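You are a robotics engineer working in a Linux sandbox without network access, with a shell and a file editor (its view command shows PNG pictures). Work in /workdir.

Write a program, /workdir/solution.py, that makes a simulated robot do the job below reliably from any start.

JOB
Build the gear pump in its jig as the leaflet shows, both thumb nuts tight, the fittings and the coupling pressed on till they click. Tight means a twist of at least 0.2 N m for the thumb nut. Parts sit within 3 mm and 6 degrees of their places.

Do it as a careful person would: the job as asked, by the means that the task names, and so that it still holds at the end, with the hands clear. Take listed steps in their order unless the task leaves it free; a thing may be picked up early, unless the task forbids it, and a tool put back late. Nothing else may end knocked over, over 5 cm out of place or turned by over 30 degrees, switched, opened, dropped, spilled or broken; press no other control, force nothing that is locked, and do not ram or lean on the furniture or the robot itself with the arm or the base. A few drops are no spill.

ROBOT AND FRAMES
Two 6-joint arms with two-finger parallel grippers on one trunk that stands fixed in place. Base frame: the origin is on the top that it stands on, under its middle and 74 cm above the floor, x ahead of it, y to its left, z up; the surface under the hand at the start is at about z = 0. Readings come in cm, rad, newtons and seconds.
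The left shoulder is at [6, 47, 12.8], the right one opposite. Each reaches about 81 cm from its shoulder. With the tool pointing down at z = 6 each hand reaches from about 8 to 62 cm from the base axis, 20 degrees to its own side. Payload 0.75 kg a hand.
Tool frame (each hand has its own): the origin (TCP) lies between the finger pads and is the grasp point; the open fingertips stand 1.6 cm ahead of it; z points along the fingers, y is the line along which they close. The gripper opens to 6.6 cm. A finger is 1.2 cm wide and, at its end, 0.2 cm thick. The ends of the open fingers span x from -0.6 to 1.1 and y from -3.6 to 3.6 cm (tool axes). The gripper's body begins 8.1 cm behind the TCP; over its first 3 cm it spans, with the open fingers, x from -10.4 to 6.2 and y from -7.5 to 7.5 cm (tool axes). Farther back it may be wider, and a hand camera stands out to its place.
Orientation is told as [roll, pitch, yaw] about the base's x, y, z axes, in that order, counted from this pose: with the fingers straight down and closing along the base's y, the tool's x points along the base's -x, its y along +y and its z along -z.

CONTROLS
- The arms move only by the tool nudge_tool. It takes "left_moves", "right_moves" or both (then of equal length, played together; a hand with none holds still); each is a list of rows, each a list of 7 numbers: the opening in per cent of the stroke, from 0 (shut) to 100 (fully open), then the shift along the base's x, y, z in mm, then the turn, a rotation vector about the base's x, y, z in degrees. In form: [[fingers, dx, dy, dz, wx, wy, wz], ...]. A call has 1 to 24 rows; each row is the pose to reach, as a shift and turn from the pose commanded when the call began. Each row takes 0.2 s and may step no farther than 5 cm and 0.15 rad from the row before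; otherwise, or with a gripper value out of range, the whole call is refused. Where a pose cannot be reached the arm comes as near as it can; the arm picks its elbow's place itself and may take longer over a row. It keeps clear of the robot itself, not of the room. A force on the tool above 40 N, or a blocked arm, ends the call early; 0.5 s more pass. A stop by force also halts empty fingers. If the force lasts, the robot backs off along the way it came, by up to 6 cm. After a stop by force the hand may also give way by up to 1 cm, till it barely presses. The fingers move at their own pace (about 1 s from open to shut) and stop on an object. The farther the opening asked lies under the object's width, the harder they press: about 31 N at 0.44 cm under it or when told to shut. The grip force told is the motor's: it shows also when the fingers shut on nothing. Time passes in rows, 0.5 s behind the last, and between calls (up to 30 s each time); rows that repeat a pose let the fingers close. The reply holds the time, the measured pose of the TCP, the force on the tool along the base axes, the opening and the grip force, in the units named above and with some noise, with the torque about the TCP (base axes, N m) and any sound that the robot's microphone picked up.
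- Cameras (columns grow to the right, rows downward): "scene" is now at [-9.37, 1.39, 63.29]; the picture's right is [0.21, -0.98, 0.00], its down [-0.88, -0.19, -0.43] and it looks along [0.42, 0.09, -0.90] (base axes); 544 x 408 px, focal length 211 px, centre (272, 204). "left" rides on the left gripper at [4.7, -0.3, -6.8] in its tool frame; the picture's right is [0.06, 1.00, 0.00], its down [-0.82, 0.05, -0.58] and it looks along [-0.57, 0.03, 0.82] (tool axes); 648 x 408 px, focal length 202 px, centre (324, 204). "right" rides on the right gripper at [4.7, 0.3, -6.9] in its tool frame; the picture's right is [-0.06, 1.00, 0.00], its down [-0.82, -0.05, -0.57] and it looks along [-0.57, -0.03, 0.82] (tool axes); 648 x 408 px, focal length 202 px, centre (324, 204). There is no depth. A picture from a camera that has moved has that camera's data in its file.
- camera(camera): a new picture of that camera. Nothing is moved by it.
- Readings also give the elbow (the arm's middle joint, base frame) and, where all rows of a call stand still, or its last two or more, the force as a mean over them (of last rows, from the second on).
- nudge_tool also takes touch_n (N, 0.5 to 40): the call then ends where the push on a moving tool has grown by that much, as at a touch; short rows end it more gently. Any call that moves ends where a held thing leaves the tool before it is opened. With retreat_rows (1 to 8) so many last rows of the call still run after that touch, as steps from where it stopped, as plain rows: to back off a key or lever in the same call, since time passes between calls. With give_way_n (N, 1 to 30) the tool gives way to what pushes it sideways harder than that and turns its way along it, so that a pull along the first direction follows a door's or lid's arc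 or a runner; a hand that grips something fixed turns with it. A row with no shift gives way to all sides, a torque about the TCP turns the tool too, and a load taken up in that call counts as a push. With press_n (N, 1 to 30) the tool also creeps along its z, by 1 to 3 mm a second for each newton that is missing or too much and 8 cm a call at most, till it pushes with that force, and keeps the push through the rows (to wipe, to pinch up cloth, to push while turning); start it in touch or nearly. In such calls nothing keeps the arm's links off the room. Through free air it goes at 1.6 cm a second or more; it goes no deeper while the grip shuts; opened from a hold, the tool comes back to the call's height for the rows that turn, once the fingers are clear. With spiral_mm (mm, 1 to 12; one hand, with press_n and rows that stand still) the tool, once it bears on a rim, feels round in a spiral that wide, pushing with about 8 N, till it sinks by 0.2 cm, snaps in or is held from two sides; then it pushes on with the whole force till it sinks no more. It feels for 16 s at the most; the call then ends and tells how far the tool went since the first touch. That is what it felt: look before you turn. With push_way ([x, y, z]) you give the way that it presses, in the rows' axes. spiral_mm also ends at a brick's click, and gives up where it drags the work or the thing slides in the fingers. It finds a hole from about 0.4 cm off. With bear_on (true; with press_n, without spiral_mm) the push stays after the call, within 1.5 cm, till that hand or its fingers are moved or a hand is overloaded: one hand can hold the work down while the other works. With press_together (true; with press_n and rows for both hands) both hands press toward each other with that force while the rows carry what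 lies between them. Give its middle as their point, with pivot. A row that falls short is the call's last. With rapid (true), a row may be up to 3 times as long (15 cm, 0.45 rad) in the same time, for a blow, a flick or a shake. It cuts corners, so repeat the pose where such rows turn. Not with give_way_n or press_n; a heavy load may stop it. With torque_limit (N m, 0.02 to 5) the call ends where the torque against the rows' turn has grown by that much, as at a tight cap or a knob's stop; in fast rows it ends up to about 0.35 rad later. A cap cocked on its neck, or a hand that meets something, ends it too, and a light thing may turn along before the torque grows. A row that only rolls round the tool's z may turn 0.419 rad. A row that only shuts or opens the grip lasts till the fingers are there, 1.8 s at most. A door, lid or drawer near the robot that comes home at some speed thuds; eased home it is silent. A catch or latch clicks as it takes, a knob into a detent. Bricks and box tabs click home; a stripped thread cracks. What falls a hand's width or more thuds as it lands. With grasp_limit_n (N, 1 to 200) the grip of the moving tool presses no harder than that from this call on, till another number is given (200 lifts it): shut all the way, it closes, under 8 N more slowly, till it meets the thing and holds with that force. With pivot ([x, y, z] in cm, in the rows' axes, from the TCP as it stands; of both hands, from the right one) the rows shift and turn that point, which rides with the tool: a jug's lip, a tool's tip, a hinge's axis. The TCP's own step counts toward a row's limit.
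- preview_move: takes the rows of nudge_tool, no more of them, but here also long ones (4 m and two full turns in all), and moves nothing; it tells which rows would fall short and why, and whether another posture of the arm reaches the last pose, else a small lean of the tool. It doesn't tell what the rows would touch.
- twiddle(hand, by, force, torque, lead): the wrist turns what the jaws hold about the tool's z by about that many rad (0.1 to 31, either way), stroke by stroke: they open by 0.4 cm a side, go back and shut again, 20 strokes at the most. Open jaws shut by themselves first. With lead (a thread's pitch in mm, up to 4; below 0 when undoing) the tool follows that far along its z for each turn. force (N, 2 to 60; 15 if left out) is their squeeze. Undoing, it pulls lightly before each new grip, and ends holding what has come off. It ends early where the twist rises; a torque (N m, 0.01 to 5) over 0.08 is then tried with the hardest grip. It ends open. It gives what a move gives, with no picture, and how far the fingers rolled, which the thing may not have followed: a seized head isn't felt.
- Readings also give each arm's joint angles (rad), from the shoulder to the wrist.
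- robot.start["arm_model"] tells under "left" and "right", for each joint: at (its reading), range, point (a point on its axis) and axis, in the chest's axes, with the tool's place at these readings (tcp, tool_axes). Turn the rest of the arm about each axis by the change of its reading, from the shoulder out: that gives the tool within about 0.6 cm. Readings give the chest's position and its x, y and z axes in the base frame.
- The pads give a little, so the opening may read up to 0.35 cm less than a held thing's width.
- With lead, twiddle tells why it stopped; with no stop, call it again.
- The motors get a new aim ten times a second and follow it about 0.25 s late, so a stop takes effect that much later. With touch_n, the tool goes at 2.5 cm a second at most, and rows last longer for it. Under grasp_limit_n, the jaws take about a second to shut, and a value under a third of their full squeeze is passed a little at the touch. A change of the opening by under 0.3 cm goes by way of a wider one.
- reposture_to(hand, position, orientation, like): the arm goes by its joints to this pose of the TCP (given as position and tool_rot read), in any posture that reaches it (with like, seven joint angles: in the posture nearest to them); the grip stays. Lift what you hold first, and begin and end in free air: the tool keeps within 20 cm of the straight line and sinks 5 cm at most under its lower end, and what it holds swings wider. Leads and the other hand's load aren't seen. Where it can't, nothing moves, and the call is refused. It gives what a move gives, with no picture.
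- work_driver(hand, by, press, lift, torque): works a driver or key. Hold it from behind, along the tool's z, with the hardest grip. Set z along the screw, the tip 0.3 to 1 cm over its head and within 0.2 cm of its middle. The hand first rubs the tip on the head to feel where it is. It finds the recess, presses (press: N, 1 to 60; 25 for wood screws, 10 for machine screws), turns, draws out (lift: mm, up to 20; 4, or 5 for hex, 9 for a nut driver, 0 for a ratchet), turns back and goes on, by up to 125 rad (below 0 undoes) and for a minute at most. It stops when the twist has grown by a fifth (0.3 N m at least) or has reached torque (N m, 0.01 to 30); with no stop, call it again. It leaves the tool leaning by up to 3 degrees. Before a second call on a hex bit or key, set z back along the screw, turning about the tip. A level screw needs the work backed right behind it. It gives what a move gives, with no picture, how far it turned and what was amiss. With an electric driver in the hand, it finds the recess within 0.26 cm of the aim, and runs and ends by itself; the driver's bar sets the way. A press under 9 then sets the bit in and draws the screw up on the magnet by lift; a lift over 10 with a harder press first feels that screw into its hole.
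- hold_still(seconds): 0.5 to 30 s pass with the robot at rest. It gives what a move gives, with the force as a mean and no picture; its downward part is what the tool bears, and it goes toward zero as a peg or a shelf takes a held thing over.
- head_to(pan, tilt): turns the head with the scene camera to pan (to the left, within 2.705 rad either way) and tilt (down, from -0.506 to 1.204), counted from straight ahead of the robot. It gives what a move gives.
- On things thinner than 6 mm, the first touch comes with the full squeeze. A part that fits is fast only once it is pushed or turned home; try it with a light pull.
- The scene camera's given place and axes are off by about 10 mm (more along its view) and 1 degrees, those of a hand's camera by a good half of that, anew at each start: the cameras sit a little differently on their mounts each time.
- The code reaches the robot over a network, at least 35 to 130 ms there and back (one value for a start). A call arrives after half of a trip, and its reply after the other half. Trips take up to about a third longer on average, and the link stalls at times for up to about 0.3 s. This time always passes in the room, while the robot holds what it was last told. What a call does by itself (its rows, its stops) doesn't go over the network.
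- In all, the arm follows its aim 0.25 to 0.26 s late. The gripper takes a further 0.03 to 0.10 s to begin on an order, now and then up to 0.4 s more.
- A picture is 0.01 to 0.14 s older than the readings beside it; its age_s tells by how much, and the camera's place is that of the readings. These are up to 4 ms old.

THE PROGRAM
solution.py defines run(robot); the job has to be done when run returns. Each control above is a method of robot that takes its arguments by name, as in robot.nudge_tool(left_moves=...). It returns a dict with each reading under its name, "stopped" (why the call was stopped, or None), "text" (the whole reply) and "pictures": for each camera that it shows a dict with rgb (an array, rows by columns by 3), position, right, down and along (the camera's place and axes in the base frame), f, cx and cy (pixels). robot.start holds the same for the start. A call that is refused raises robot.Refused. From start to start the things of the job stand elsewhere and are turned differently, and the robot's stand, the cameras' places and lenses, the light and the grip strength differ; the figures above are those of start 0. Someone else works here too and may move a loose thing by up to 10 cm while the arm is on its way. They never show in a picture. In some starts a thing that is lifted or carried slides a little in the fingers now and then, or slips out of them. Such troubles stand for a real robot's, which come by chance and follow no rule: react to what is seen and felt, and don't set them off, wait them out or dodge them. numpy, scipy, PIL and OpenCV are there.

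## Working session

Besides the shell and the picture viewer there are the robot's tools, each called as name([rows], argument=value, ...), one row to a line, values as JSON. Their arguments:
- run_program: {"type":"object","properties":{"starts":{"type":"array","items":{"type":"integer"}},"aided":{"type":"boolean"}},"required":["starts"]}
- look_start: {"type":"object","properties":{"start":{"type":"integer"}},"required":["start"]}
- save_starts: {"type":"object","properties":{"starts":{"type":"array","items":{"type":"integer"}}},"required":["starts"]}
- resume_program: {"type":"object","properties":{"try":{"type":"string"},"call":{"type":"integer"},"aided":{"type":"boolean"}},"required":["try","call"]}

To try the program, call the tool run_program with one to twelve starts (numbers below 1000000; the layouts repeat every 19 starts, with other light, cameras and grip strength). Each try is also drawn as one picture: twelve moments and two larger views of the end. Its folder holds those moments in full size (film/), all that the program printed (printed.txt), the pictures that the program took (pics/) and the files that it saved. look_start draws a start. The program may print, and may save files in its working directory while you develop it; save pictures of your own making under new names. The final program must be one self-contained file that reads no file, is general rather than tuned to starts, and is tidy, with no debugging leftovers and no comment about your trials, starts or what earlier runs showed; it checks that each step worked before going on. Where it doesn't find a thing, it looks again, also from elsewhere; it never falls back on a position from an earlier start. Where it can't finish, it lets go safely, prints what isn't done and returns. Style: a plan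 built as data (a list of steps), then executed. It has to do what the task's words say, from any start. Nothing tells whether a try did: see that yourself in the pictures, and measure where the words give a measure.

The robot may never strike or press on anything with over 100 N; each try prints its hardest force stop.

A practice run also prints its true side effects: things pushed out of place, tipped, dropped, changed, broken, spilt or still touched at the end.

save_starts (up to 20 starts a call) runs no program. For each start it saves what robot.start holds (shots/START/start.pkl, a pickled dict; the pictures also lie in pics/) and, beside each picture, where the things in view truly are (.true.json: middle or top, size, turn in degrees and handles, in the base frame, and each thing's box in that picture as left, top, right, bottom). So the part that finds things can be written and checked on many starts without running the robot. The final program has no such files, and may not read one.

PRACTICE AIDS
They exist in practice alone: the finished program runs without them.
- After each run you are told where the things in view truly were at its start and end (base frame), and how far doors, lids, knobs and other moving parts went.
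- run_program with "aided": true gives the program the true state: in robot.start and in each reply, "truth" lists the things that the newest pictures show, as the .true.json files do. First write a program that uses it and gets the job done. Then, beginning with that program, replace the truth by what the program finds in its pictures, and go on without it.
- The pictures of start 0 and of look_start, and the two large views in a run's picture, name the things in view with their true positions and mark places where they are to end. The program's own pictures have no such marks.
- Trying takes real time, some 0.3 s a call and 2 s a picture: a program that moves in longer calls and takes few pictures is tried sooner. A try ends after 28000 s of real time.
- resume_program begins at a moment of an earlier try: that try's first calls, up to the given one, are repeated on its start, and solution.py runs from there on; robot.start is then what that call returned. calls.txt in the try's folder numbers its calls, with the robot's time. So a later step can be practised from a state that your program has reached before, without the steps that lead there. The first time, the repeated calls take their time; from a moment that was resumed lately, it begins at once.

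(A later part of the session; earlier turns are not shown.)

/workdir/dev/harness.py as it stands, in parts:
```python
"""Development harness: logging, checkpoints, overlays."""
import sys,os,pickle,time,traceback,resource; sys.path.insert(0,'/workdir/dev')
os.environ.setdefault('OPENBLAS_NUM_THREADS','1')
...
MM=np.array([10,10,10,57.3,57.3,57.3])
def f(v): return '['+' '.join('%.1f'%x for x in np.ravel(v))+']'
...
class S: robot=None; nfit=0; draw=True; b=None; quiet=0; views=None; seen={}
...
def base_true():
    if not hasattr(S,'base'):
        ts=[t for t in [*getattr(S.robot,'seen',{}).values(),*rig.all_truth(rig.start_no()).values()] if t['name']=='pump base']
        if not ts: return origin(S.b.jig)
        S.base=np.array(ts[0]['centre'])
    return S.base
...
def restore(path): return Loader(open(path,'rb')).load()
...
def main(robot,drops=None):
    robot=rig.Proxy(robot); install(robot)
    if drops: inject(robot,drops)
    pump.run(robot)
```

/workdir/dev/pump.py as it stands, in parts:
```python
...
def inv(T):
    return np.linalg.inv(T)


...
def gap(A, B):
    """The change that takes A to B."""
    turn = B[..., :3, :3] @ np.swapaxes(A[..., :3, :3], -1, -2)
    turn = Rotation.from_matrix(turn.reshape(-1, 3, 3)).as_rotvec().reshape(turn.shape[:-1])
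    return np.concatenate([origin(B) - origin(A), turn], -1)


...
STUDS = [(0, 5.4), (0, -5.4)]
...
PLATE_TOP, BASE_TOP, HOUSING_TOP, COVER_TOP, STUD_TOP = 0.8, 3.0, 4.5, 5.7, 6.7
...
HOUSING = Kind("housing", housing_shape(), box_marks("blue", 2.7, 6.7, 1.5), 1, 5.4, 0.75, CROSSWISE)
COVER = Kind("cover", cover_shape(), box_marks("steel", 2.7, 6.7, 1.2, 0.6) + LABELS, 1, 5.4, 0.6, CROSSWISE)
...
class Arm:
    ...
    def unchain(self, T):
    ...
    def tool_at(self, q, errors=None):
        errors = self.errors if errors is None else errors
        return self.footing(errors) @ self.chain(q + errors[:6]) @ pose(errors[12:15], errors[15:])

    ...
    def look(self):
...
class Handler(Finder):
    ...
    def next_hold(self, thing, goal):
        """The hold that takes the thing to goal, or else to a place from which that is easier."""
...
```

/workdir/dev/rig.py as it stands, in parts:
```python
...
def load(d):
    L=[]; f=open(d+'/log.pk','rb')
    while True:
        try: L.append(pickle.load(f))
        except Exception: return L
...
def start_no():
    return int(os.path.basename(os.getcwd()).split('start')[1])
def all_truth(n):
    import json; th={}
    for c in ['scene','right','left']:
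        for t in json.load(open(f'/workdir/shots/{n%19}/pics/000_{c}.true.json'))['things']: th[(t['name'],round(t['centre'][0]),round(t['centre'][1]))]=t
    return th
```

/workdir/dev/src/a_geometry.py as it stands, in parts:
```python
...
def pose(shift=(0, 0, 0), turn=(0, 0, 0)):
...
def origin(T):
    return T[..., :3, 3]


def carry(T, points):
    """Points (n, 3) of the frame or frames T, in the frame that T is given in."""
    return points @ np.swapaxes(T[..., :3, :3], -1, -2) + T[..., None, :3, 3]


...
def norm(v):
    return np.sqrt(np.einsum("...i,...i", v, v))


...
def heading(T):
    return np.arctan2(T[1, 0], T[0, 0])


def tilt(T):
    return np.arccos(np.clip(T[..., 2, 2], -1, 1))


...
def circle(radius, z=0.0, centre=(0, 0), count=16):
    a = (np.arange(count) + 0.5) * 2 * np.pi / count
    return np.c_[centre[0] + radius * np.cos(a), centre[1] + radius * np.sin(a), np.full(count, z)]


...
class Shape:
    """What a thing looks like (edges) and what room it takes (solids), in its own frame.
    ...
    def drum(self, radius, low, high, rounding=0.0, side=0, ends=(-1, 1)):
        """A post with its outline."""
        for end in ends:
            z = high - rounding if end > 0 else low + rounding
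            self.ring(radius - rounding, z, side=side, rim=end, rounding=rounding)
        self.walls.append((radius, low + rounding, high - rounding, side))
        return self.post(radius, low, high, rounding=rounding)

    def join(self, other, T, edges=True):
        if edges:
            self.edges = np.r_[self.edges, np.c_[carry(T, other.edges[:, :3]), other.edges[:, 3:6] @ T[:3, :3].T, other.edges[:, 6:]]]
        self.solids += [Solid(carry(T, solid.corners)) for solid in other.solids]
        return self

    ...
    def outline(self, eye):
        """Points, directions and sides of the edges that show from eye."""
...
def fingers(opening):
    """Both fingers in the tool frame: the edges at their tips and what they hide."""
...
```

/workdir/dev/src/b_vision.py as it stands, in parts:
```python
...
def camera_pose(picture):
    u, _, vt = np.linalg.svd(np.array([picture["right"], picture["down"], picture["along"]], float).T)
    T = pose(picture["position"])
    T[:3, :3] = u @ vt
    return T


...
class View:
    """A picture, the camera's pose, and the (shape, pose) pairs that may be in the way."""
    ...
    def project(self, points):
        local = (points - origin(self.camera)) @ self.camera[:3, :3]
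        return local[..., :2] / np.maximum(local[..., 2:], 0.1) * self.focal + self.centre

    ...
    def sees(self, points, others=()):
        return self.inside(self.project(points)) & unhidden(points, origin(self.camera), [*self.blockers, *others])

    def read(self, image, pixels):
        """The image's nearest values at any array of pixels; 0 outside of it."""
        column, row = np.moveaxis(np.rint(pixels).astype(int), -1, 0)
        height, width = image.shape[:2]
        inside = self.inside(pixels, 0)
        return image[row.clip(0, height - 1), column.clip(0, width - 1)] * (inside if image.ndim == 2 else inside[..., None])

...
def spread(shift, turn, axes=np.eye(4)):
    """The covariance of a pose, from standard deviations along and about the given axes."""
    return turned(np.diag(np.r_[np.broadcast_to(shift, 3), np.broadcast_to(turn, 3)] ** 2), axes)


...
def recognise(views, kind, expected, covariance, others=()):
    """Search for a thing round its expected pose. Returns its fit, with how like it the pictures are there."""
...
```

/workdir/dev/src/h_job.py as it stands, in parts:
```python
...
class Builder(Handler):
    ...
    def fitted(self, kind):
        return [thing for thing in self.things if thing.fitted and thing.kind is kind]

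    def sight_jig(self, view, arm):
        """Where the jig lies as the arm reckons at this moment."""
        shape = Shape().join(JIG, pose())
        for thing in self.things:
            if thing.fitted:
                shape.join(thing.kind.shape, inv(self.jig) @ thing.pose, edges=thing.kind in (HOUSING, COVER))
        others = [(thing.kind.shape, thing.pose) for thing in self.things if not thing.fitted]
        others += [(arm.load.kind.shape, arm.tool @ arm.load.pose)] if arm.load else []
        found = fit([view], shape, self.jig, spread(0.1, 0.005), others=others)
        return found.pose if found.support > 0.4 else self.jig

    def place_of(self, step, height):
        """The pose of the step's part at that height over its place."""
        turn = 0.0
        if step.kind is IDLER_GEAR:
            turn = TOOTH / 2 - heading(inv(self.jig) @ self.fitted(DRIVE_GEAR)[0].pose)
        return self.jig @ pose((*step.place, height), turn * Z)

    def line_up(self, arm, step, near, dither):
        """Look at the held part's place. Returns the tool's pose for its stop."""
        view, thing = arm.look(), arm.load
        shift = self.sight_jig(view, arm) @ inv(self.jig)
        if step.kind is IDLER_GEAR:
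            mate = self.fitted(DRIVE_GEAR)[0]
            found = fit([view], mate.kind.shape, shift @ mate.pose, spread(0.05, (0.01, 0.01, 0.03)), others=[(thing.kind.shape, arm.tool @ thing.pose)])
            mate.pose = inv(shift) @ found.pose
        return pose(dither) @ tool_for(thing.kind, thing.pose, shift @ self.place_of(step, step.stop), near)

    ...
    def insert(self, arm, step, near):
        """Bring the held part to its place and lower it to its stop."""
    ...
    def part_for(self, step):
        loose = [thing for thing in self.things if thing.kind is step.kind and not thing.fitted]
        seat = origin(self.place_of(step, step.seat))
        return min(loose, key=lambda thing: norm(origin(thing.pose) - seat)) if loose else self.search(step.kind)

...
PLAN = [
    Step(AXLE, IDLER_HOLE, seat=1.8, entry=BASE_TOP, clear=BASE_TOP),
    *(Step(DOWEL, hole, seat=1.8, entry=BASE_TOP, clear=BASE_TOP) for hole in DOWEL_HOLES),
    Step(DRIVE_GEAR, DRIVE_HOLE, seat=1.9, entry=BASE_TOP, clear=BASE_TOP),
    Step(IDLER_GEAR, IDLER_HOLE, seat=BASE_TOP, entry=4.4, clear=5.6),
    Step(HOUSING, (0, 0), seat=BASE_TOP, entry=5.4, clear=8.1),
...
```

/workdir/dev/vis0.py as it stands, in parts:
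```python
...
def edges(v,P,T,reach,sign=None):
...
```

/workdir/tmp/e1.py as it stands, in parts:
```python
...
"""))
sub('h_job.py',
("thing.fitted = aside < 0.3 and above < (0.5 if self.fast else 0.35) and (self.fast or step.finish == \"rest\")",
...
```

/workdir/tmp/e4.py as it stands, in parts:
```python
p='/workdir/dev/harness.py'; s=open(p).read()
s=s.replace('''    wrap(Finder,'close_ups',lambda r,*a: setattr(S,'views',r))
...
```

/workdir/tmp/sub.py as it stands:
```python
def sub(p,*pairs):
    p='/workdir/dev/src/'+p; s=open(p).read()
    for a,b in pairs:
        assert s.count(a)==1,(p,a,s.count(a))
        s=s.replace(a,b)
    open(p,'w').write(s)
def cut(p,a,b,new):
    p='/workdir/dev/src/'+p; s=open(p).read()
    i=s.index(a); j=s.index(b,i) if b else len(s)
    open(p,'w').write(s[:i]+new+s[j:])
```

```bash
cd /workdir; cat > tmp/s2.py <<'E'
from surv import *
import copy
K={k.name:k for k in STOCK}
D=pickle.load(open('/workdir/tmp/checks.pk','rb'))
def build(jig,things,var):
    shape=Shape().join(JIG,pose())
    plates=[(K[n],T) for n,T,ft in things if ft and K[n] in (HOUSING,COVER)]
    if var and plates: shape.edges=shape.edges[shape.edges[:,2]<1]
    for n,T,ft in things:
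        if ft: shape.join(K[n].shape,inv(jig)@T,edges=K[n] in (HOUSING,COVER))
    if var and plates:
        top=shape.edges[:,2].max(); shape.edges=shape.edges[(shape.edges[:,2]<1)|(shape.edges[:,2]>top-.1)]
    if var==2 and plates: shape.edges=shape.edges[shape.edges[:,2]>0.1]
    return shape
res={v:[] for v in (-1,0,1,2)}
for run,i,p,cam,op,T,jig,things in D:
    step=PLAN[i]; v=View(p,cam,[(fingers(op),T)]); line=f'{run} {i} {step.kind.name:14s}'
    for var in res:
        r=fit([v],build(jig,things,max(var,0)),jig,spread(0.1,0.005),others=[(K[n].shape,T) for n,T,ft in things if not ft])
        J=r.pose if var>=0 else jig
        seat=J@pose((*step.place,step.seat))
        g=recognise([v],step.kind,seat,spread((0.12,0.12,0.01),0.003),[(JIG,jig)]+[(K[n].shape,T) for n,T,ft in things if ft])
        e=gap(seat,g.pose)[:2]*10; res[var].append(norm(e)); line+=f' | {r.support:.2f} {f(e):12s} {norm(gap(jig,J)[3:])*57.3:.1f}'
    print(line)
for v in res: print(v,np.mean(res[v]),np.percentile(res[v],[50,90,100]))
E
./py tmp/s2.py
```

```text
026_start10 5 housing        | 0.44 [0.6 -1.1]   0.0 | 0.44 [0.1 -0.5]   0.1 | 0.44 [0.1 -0.5]   0.1 | 0.44 [0.1 -0.5]   0.1
026_start10 6 cover          | 0.44 [-0.1 -1.0]  0.0 | 0.44 [-0.6 -0.6]  0.7 | 0.44 [-0.6 -0.6]  0.7 | 0.44 [-0.6 -0.6]  0.7
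026_start10 7 washer         | 0.88 [1.4 0.4]    0.0 | 0.88 [-0.3 1.0]   1.1 | 0.89 [-0.2 1.0]   1.1 | 0.89 [-0.2 1.0]   1.1
026_start10 8 washer         | 0.60 [-0.5 -0.4]  0.0 | 0.60 [-1.3 -1.5]  1.1 | 0.87 [-1.0 0.7]   1.0 | 0.87 [-1.0 0.7]   1.0
026_start10 9 bush           | 0.78 [0.5 -1.5]   0.0 | 0.78 [-0.8 0.4]   1.2 | 0.78 [-0.8 0.4]   1.2 | 0.78 [-0.8 0.4]   1.2
026_start10 11 thumb nut      | 0.81 [-1.3 0.0]   0.0 | 0.81 [-1.1 -0.0]  0.5 | 0.81 [-1.0 -0.0]  0.5 | 0.78 [-0.9 -0.0]  0.4
026_start10 12 inlet fitting  | 0.80 [-0.4 -0.0]  0.0 | 0.80 [-0.2 0.1]   0.3 | 0.89 [-0.2 0.1]   0.3 | 0.87 [-0.2 0.1]   0.3
026_start10 13 outlet fitting | 0.83 [0.0 -0.4]   0.0 | 0.83 [-0.0 0.4]   0.4 | 0.91 [-0.0 0.4]   0.3 | 0.91 [-0.0 0.4]   0.3
026_start11 5 housing        | 0.52 [-1.0 0.4]   0.0 | 0.52 [-0.6 0.8]   0.2 | 0.52 [-0.6 0.8]   0.2 | 0.52 [-0.6 0.8]   0.2
026_start11 6 cover          | 0.36 [1.0 0.6]    0.0 | 0.36 [1.0 0.2]    0.5 | 0.36 [1.0 0.2]    0.5 | 0.36 [1.0 0.2]    0.5
026_start11 7 washer         | 0.70 [-0.2 -0.6]  0.0 | 0.70 [-1.3 -0.9]  0.7 | 0.88 [-1.4 -1.4]  0.6 | 0.88 [-1.4 -1.4]  0.6
026_start11 8 washer         | 0.95 [0.1 -0.9]   0.0 | 0.95 [-0.2 -1.4]  1.1 | 0.95 [-0.2 -1.4]  1.1 | 0.95 [-0.2 -1.4]  1.1
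026_start11 9 bush           | 0.78 [0.1 0.5]    0.0 | 0.78 [-0.4 0.3]   0.6 | 0.69 [-0.7 0.1]   1.0 | 0.69 [-0.7 0.1]   1.0
026_start12 5 housing        | 0.44 [0.4 1.5]    0.0 | 0.44 [1.1 1.7]    0.2 | 0.44 [1.1 1.7]    0.2 | 0.44 [1.1 1.7]    0.2
026_start12 6 cover          | 0.36 [0.2 -0.7]   0.0 | 0.36 [0.4 -0.6]   0.7 | 0.36 [0.4 -0.6]   0.7 | 0.36 [0.4 -0.6]   0.7
026_start17 5 housing        | 0.51 [0.9 -0.3]   0.0 | 0.51 [1.3 -0.2]   0.1 | 0.51 [1.3 -0.2]   0.1 | 0.51 [1.3 -0.2]   0.1
026_start17 6 cover          | 0.48 [0.4 0.3]    0.0 | 0.48 [2.5 0.4]    1.6 | 0.48 [2.5 0.4]    1.6 | 0.48 [2.5 0.4]    1.6
026_start17 7 washer         | 0.81 [-0.7 0.3]   0.0 | 0.81 [-1.6 -0.2]  0.5 | 0.75 [-1.8 -0.2]  0.5 | 0.75 [-1.8 -0.2]  0.5
026_start17 8 washer         | 0.83 [-0.0 0.5]   0.0 | 0.83 [-0.4 0.5]   1.1 | 0.86 [-0.4 0.5]   1.1 | 0.86 [-0.4 0.5]   1.1
026_start17 9 bush           | 0.84 [-0.7 0.1]   0.0 | 0.84 [-0.4 -0.7]  0.6 | 0.76 [-0.4 -0.7]  0.6 | 0.76 [-0.4 -0.7]  0.6
/026_start4 5 housing        | 0.49 [0.7 -0.1]   0.0 | 0.49 [1.4 -1.0]   0.2 | 0.49 [1.4 -1.0]   0.2 | 0.49 [1.4 -1.0]   0.2
/026_start4 6 cover          | 0.41 [-0.6 -0.8]  0.0 | 0.41 [-2.5 0.2]   2.4 | 0.41 [-2.5 0.2]   2.4 | 0.41 [-2.5 0.2]   2.4
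/026_start4 7 washer         | 0.74 [0.6 -0.1]   0.0 | 0.74 [0.2 0.8]    1.0 | 0.76 [0.2 0.6]    0.9 | 0.76 [0.2 0.6]    0.9
029_start57 5 housing        | 0.46 [0.5 0.2]    0.0 | 0.46 [1.0 -0.5]   0.2 | 0.46 [1.0 -0.5]   0.2 | 0.46 [1.0 -0.5]   0.2
029_start57 6 cover          | 0.45 [0.6 -0.3]   0.0 | 0.45 [2.6 -0.6]   1.3 | 0.45 [2.6 -0.6]   1.3 | 0.45 [2.6 -0.6]   1.3
029_start57 7 washer         | 0.60 [-0.2 0.2]   0.0 | 0.60 [-1.1 0.9]   1.1 | 0.76 [-1.1 0.9]   1.1 | 0.76 [-1.1 0.9]   1.1
029_start57 8 washer         | 0.81 [-0.7 0.7]   0.0 | 0.81 [-0.9 1.2]   0.8 | 0.77 [-0.9 1.1]   0.8 | 0.77 [-0.9 1.1]   0.8
029_start57 9 bush           | 0.84 [0.6 -0.7]   0.0 | 0.84 [-0.1 0.3]   0.4 | 0.84 [-0.1 0.3]   0.4 | 0.84 [-0.1 0.3]   0.4
029_start57 10 thumb nut      | 0.51 [-0.4 1.1]   0.0 | 0.51 [-0.3 0.9]   0.2 | 0.85 [-0.3 0.8]   0.4 | 0.85 [-0.3 0.8]   0.4
029_start57 11 thumb nut      | 0.77 [0.6 -0.4]   0.0 | 0.77 [-0.5 0.1]   0.7 | 0.77 [-0.5 0.1]   0.7 | 0.77 [-0.5 0.1]   0.7
029_start57 12 inlet fitting  | 0.71 [0.8 0.5]    0.0 | 0.71 [-0.3 0.1]   0.7 | 0.83 [-0.2 0.1]   0.7 | 0.83 [-0.2 0.1]   0.7
029_start57 13 outlet fitting | 0.95 [0.0 1.0]    0.0 | 0.95 [-0.0 -0.2]  0.6 | 0.95 [-0.0 -0.2]  0.6 | 0.95 [-0.0 -0.2]  0.6
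029_start61 5 housing        | 0.47 [0.8 -0.5]   0.0 | 0.47 [1.1 -0.9]   0.1 | 0.47 [1.1 -0.9]   0.1 | 0.47 [1.1 -0.9]   0.1
029_start61 6 cover          | 0.50 [0.6 -0.7]   0.0 | 0.50 [0.7 -0.5]   0.2 | 0.50 [0.7 -0.5]   0.2 | 0.50 [0.7 -0.5]   0.2
029_start61 8 washer         | 0.60 [-0.5 -0.1]  0.0 | 0.60 [-0.1 -0.1]  0.1 | 0.93 [-0.9 0.9]   1.1 | 0.93 [-0.9 0.9]   1.1
029_start61 9 bush           | 0.73 [-1.1 -1.8]  0.0 | 0.73 [0.1 0.0]    0.6 | 0.66 [0.0 0.0]    0.5 | 0.66 [0.0 0.0]    0.5
029_start61 10 thumb nut      | 0.63 [-0.1 -1.0]  0.0 | 0.63 [0.7 0.7]    0.6 | 0.90 [0.7 0.7]    0.5 | 0.90 [0.7 0.7]    0.5
029_start61 12 inlet fitting  | 0.64 [-1.0 -1.3]  0.0 | 0.64 [0.1 0.6]    0.8 | 0.88 [0.1 0.5]    0.8 | 0.86 [0.1 0.5]    0.8
029_start61 13 outlet fitting | 0.92 [-0.5 -1.5]  0.0 | 0.92 [0.0 -0.4]   0.4 | 0.92 [0.0 -0.4]   0.4 | 0.92 [0.0 -0.4]   0.4
-1 0.9203838939360094 [0.89 1.55 2.06]
0 1.0430502646218356 [0.93 2.05 2.67]
1 1.0576620222680362 [0.96 1.99 2.67]
2 1.0569404556967774 [0.93 1.99 2.67]
```

```bash
cd /workdir; cat > tmp/s3.py <<'E'
exec(open('/workdir/tmp/s2.py').read().split('res={')[0])
ims=[]
for run,i,p,cam,op,T,jig,things in D:
    if i not in (7,8): continue
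    step=PLAN[i]; v=View(p,cam,[(fingers(op),T)]); sh=build(jig,things,1)
    r=fit([v],sh,jig,spread(0.1,0.005),others=[(K[n].shape,T) for n,T,ft in things if not ft])
    print(run,i,'eye',f(origin(inv(jig)@cam)),'gap',f(gap(jig,r.pose)*MM),'at stud',f(gap(jig@pose((*step.place,6)),r.pose@pose((*step.place,6)))[:3]*10))
    if len(ims)<4 and run[-2:] in('10','57'):
        c=v.project(origin(jig@pose((*step.place,5.7)))); s=7; R=65
        im=cv2.resize(cv2.getRectSubPix(v.rgb[:,:,::-1].copy(),(2*R,2*R),tuple(np.round(c)+.5)),None,fx=s,fy=s,interpolation=cv2.INTER_CUBIC)
        for J,col in((jig,(0,0,255)),(r.pose,(0,255,0))):
            P=carry(J,sh.outline(origin(inv(J)@cam))[0]); P=P[v.sees(P)]
            for q in v.project(P): cv2.circle(im,tuple(np.round((q-np.round(c)-.5+R)*s-.5).astype(int).tolist()),1,col,-1)
        ims.append(im[::-1,::-1])
cv2.imwrite('/workdir/tmp/a.png',np.vstack([np.hstack(ims[:2]),np.hstack(ims[2:])]))
E
./py tmp/s3.py
```

```text
026_start10 7 eye [-2.5 9.0 16.5] gap [0.5 0.7 0.4 0.8 0.7 -0.0] at stud [1.3 -0.1 1.1]
026_start10 8 eye [-2.2 -8.7 16.2] gap [-0.3 -0.4 -0.3 0.4 0.9 0.0] at stud [0.7 -0.9 -0.7]
026_start11 7 eye [4.4 7.4 18.6] gap [-0.1 0.3 -1.6 -0.2 0.6 0.0] at stud [0.5 0.5 -1.8]
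026_start11 8 eye [-0.8 -4.8 19.3] gap [-0.4 -0.1 -0.0 -0.7 0.8 -0.1] at stud [0.3 0.7 0.6]
026_start17 7 eye [4.4 6.2 16.8] gap [0.1 0.1 -1.1 -0.2 0.4 0.1] at stud [0.5 0.3 -1.3]
026_start17 8 eye [-2.4 -9.1 16.5] gap [-0.8 -0.6 0.3 -0.4 1.0 0.1] at stud [0.3 -0.1 0.7]
/026_start4 7 eye [1.1 9.7 17.0] gap [-0.3 0.1 0.1 0.6 0.7 -0.0] at stud [0.5 -0.5 0.6]
029_start57 7 eye [-2.2 9.0 17.2] gap [-0.3 0.8 1.3 0.8 0.7 -0.1] at stud [0.6 -0.0 2.0]
029_start57 8 eye [-2.3 -1.7 17.9] gap [-0.2 -0.3 -0.0 0.3 0.7 -0.0] at stud [0.5 -0.6 -0.3]
029_start61 8 eye [-3.0 -7.8 16.9] gap [-0.9 -0.9 0.7 0.3 1.1 -0.0] at stud [0.2 -1.2 0.5]
```

View /workdir/tmp/a.png

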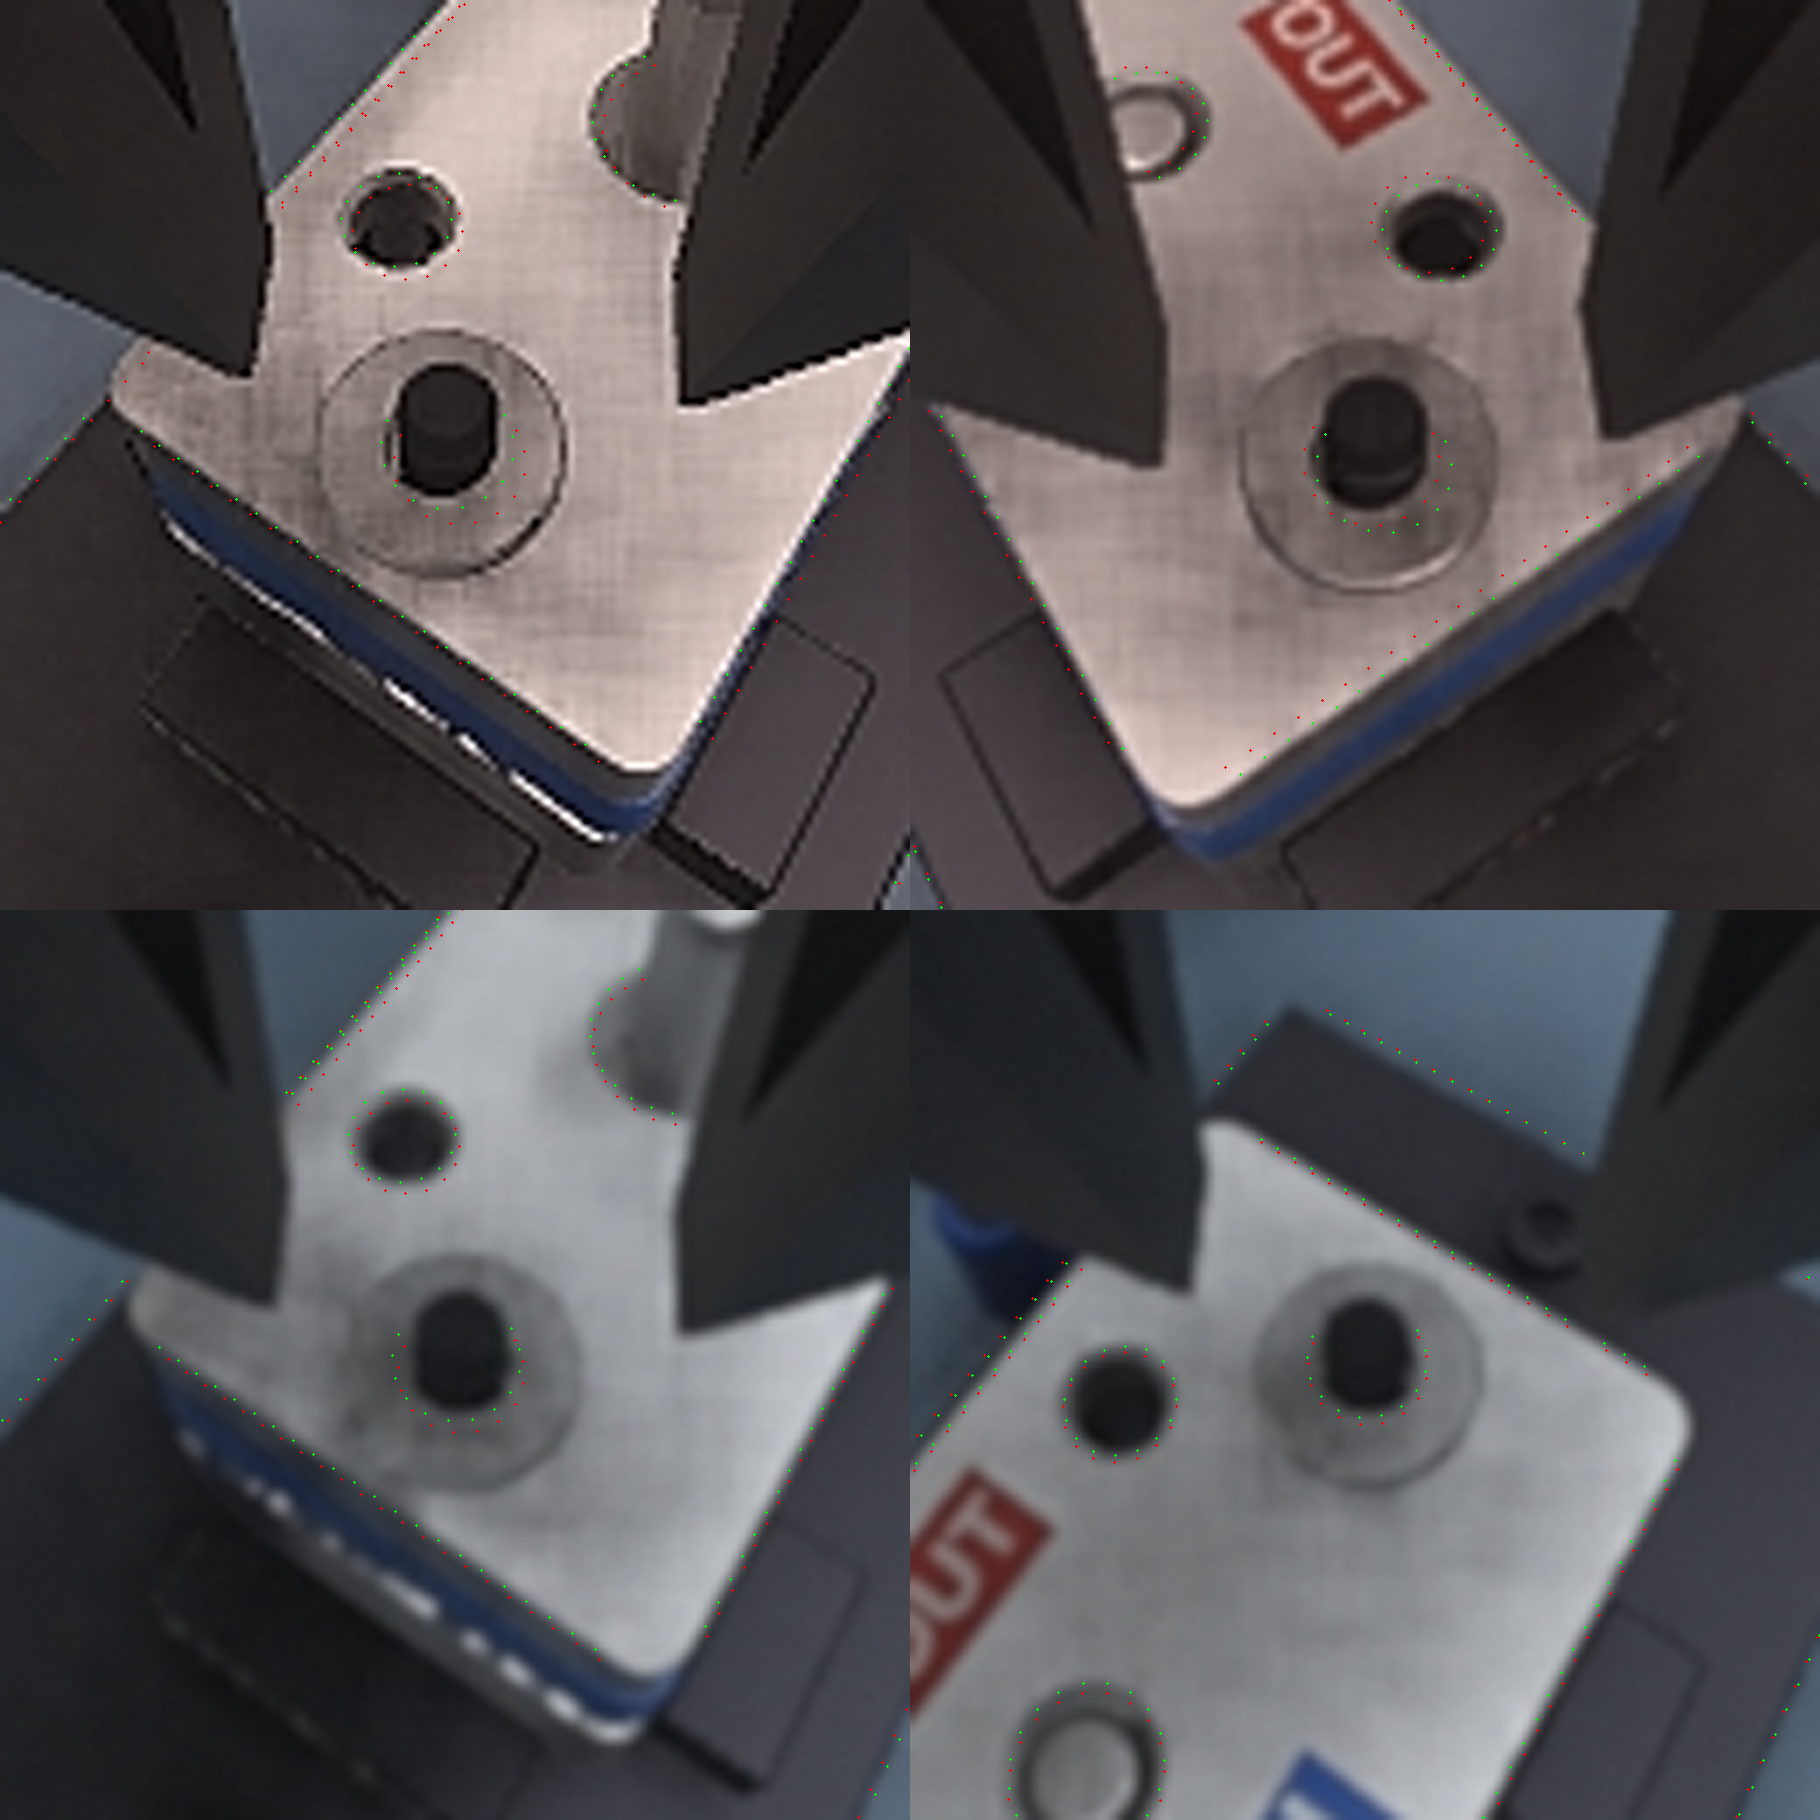

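```bash
cd /workdir; cat > tmp/s4.py <<'E'
exec(open('/workdir/tmp/s2.py').read().split('res={')[0])
STUD=Shape(0.1).drum(0.39,5.9,6.7,0.05,side=-1,ends=[1])
res={}
for run,i,p,cam,op,T,jig,things in D:
    if i not in (7,8): continue
    step=PLAN[i]; v=View(p,cam,[(fingers(op),T)]); line=f'{run} {i} '
    for var in ('arm','cover','plate','plate tight'):
        sh=build(jig,things,1)
        if var[0]=='p': sh.edges=sh.edges[sh.edges[:,2]<1]
        r=fit([v],sh,jig,spread(0.1,0.005) if var[-1]!='t' else spread(0.06,0.002),others=[(K[n].shape,T) for n,T,ft in things if not ft])
        J=r.pose if var!='arm' else jig
        seat=J@pose((*step.place,0))
        g=fit([v],STUD,seat,spread((0.15,0.15,0.001),0.0003))
        e=gap(seat,g.pose)[:2]*10; res.setdefault(var,[]).append(norm(e)); line+=f' | {r.support:.2f} n{r.count} {f(e):12s} {g.support:.2f}'
    print(line)
for v in res: print(v,np.mean(res[v]),np.percentile(res[v],[50,90,100]))
E
./py tmp/s4.py
```

```text
026_start10 7  | 0.89 n235 [0.8 0.4]    1.00 | 0.89 n235 [-0.8 1.0]   1.00 | 0.96 n93 [0.3 -0.3]   1.00 | 0.96 n93 [0.3 -0.4]   1.00
026_start10 8  | 0.87 n233 [-0.4 -1.1]  0.90 | 0.87 n233 [-1.0 0.0]   0.90 | 0.79 n132 [0.0 -0.7]   0.93 | 0.79 n132 [0.0 -0.7]   0.90
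026_start11 7  | 0.88 n208 [0.5 0.3]    0.95 | 0.88 n208 [-0.7 -0.5]  0.95 | 1.00 n102 [0.6 0.4]    0.95 | 1.00 n102 [0.6 0.4]    0.95
026_start11 8  | 0.95 n204 [0.0 -0.0]   1.00 | 0.95 n204 [-0.4 -0.7]  1.00 | 0.99 n97 [0.7 0.5]    1.00 | 0.99 n97 [0.7 0.4]    1.00
026_start17 7  | 0.75 n280 [0.7 0.2]    0.92 | 0.75 n280 [-0.4 -0.2]  0.85 | 0.90 n112 [0.2 0.4]    0.85 | 0.89 n112 [0.2 0.3]    0.85
026_start17 8  | 0.86 n239 [-0.6 -0.7]  0.85 | 0.86 n239 [-1.1 -0.8]  0.87 | 0.82 n135 [0.2 -0.0]   0.85 | 0.80 n135 [0.2 0.0]    0.85
/026_start4 7  | 0.76 n297 [0.1 0.0]    1.00 | 0.76 n297 [-0.4 0.9]   1.00 | 0.99 n123 [0.6 -0.2]   1.00 | 1.00 n122 [0.6 -0.3]   1.00
029_start57 7  | 0.76 n272 [-0.3 0.7]   1.00 | 0.76 n272 [-1.4 1.5]   1.00 | 0.81 n125 [0.1 -0.4]   1.00 | 0.81 n125 [0.1 -0.4]   1.00
029_start57 8  | 0.77 n298 [-0.7 1.2]   1.00 | 0.77 n298 [-1.2 1.7]   1.00 | 0.92 n101 [-0.3 -0.4]  1.00 | 0.90 n101 [-0.3 -0.1]  1.00
029_start61 8  | 0.93 n194 [-0.8 -0.8]  0.91 | 0.93 n194 [-1.3 0.3]   0.93 | 1.00 n84 [0.1 0.2]    0.91 | 1.00 n84 [0.2 0.1]    0.91
arm 0.779874904281158 [0.83 1.18 1.44]
cover 1.2232623134769494 [1.15 2.06 2.09]
plate 0.5169156091865877 [0.49 0.77 0.86]
plate tight 0.4881692914339883 [0.44 0.77 0.83]
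```

```bash
cd /workdir; cat > tmp/e2.py <<'E'
from sub import *
sub('h_job.py',
('''    def sight_jig(self, view, arm):
        """Where the jig lies as the arm reckons at this moment."""''','''    def sight_jig(self, view, arm, step):
        """Where the jig lies as the arm reckons at this moment. The cover has play, so it guides only what sits in it."""'''),
('''edges=thing.kind in (HOUSING, COVER))
''','''edges=thing.kind is COVER and step.place not in STUDS)
        if self.fitted(HOUSING):
            shape.edges = shape.edges[(shape.edges[:, 2] < PLATE_TOP + 0.1) | (shape.edges[:, 2] > COVER_TOP - 0.1)]
'''),
('''        view, thing = arm.look(), arm.load
        shift = self.sight_jig(view, arm) @''','''        view, thing = arm.look(), arm.load
        shift = self.sight_jig(view, arm, step) @'''),
('''step.seat)
        shift = self.sight_jig(view, arm) @''','''step.seat)
        shift = self.sight_jig(view, arm, step) @'''))
s=open('/workdir/dev/harness.py').read()
s=s.replace("[*getattr(S.robot,'seen',{}).values(),*rig.all_truth(rig.start_no()).values()]","getattr(S.robot,'seen',{}).values()")
open('/workdir/dev/harness.py','w').write(s)
E
./py tmp/e2.py; ./py dev/build.py
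cat > dev/pack.py <<'E'
"""solution.py = pump + logging in one file. Optional argument: a dict of drops by layout."""
import sys
src={n:open(f'/workdir/dev/{n}.py').read().replace("sys.path.insert(0,'/workdir/dev')","pass") for n in ('pump','rig','harness')}
drops=sys.argv[1] if len(sys.argv)>1 else None
open('/workdir/solution.py','w').write(f'''import sys, types
SOURCES = {src!r}
for name, text in SOURCES.items():
    sys.modules[name] = types.ModuleType(name)
    exec(compile(text, "/workdir/dev/" + name + ".py", "exec"), sys.modules[name].__dict__)
def run(robot):
    sys.modules["harness"].main(robot{f", {drops}.get(sys.modules['rig'].start_no())" if drops else ""})
''')
E
./py dev/pack.py; cat > tmp/t1.py <<'E'
from surv import *
b,tag=restore('/workdir/runs/029_start61/ck/494.pk'); L=rig.load('/workdir/runs/029_start61'); arm=b.arms[1]
p=L[494][2]['pictures']['right']; q=arm.unchain(camera_pose(p)@inv(arm.told_mount)); T=arm.tool_at(q); v=View(p,T@arm.mount,[(fingers(2.8),T)])
for s in PLAN[8:11]: print(f(gap(b.jig,b.sight_jig(v,arm,s))*MM))
b,tag=restore('/workdir/runs/029_start57/ck/96.pk'); th=b.part_for(PLAN[0]); h=b.next_hold(th,b.place_of(PLAN[0],1.8)); print(h.arm.side,h.strain,180-57.3*tilt(h.take),57.3*heading(h.take))
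E
./py tmp/t1.py; ./py -c "
import runpy; g=runpy.run_path('solution.py'); print(g['run'])"
```

```text
[-1.0 -1.0 -0.0 -0.0 0.1 -0.0]
[-0.9 -0.9 0.8 0.3 1.1 -0.0]
[-1.0 -1.0 -0.0 -0.0 0.1 -0.0]
left 6.617688742270621 15.413239583530185 -3.9701502516074387
<function run at 0x7ff30b444ea0>
```

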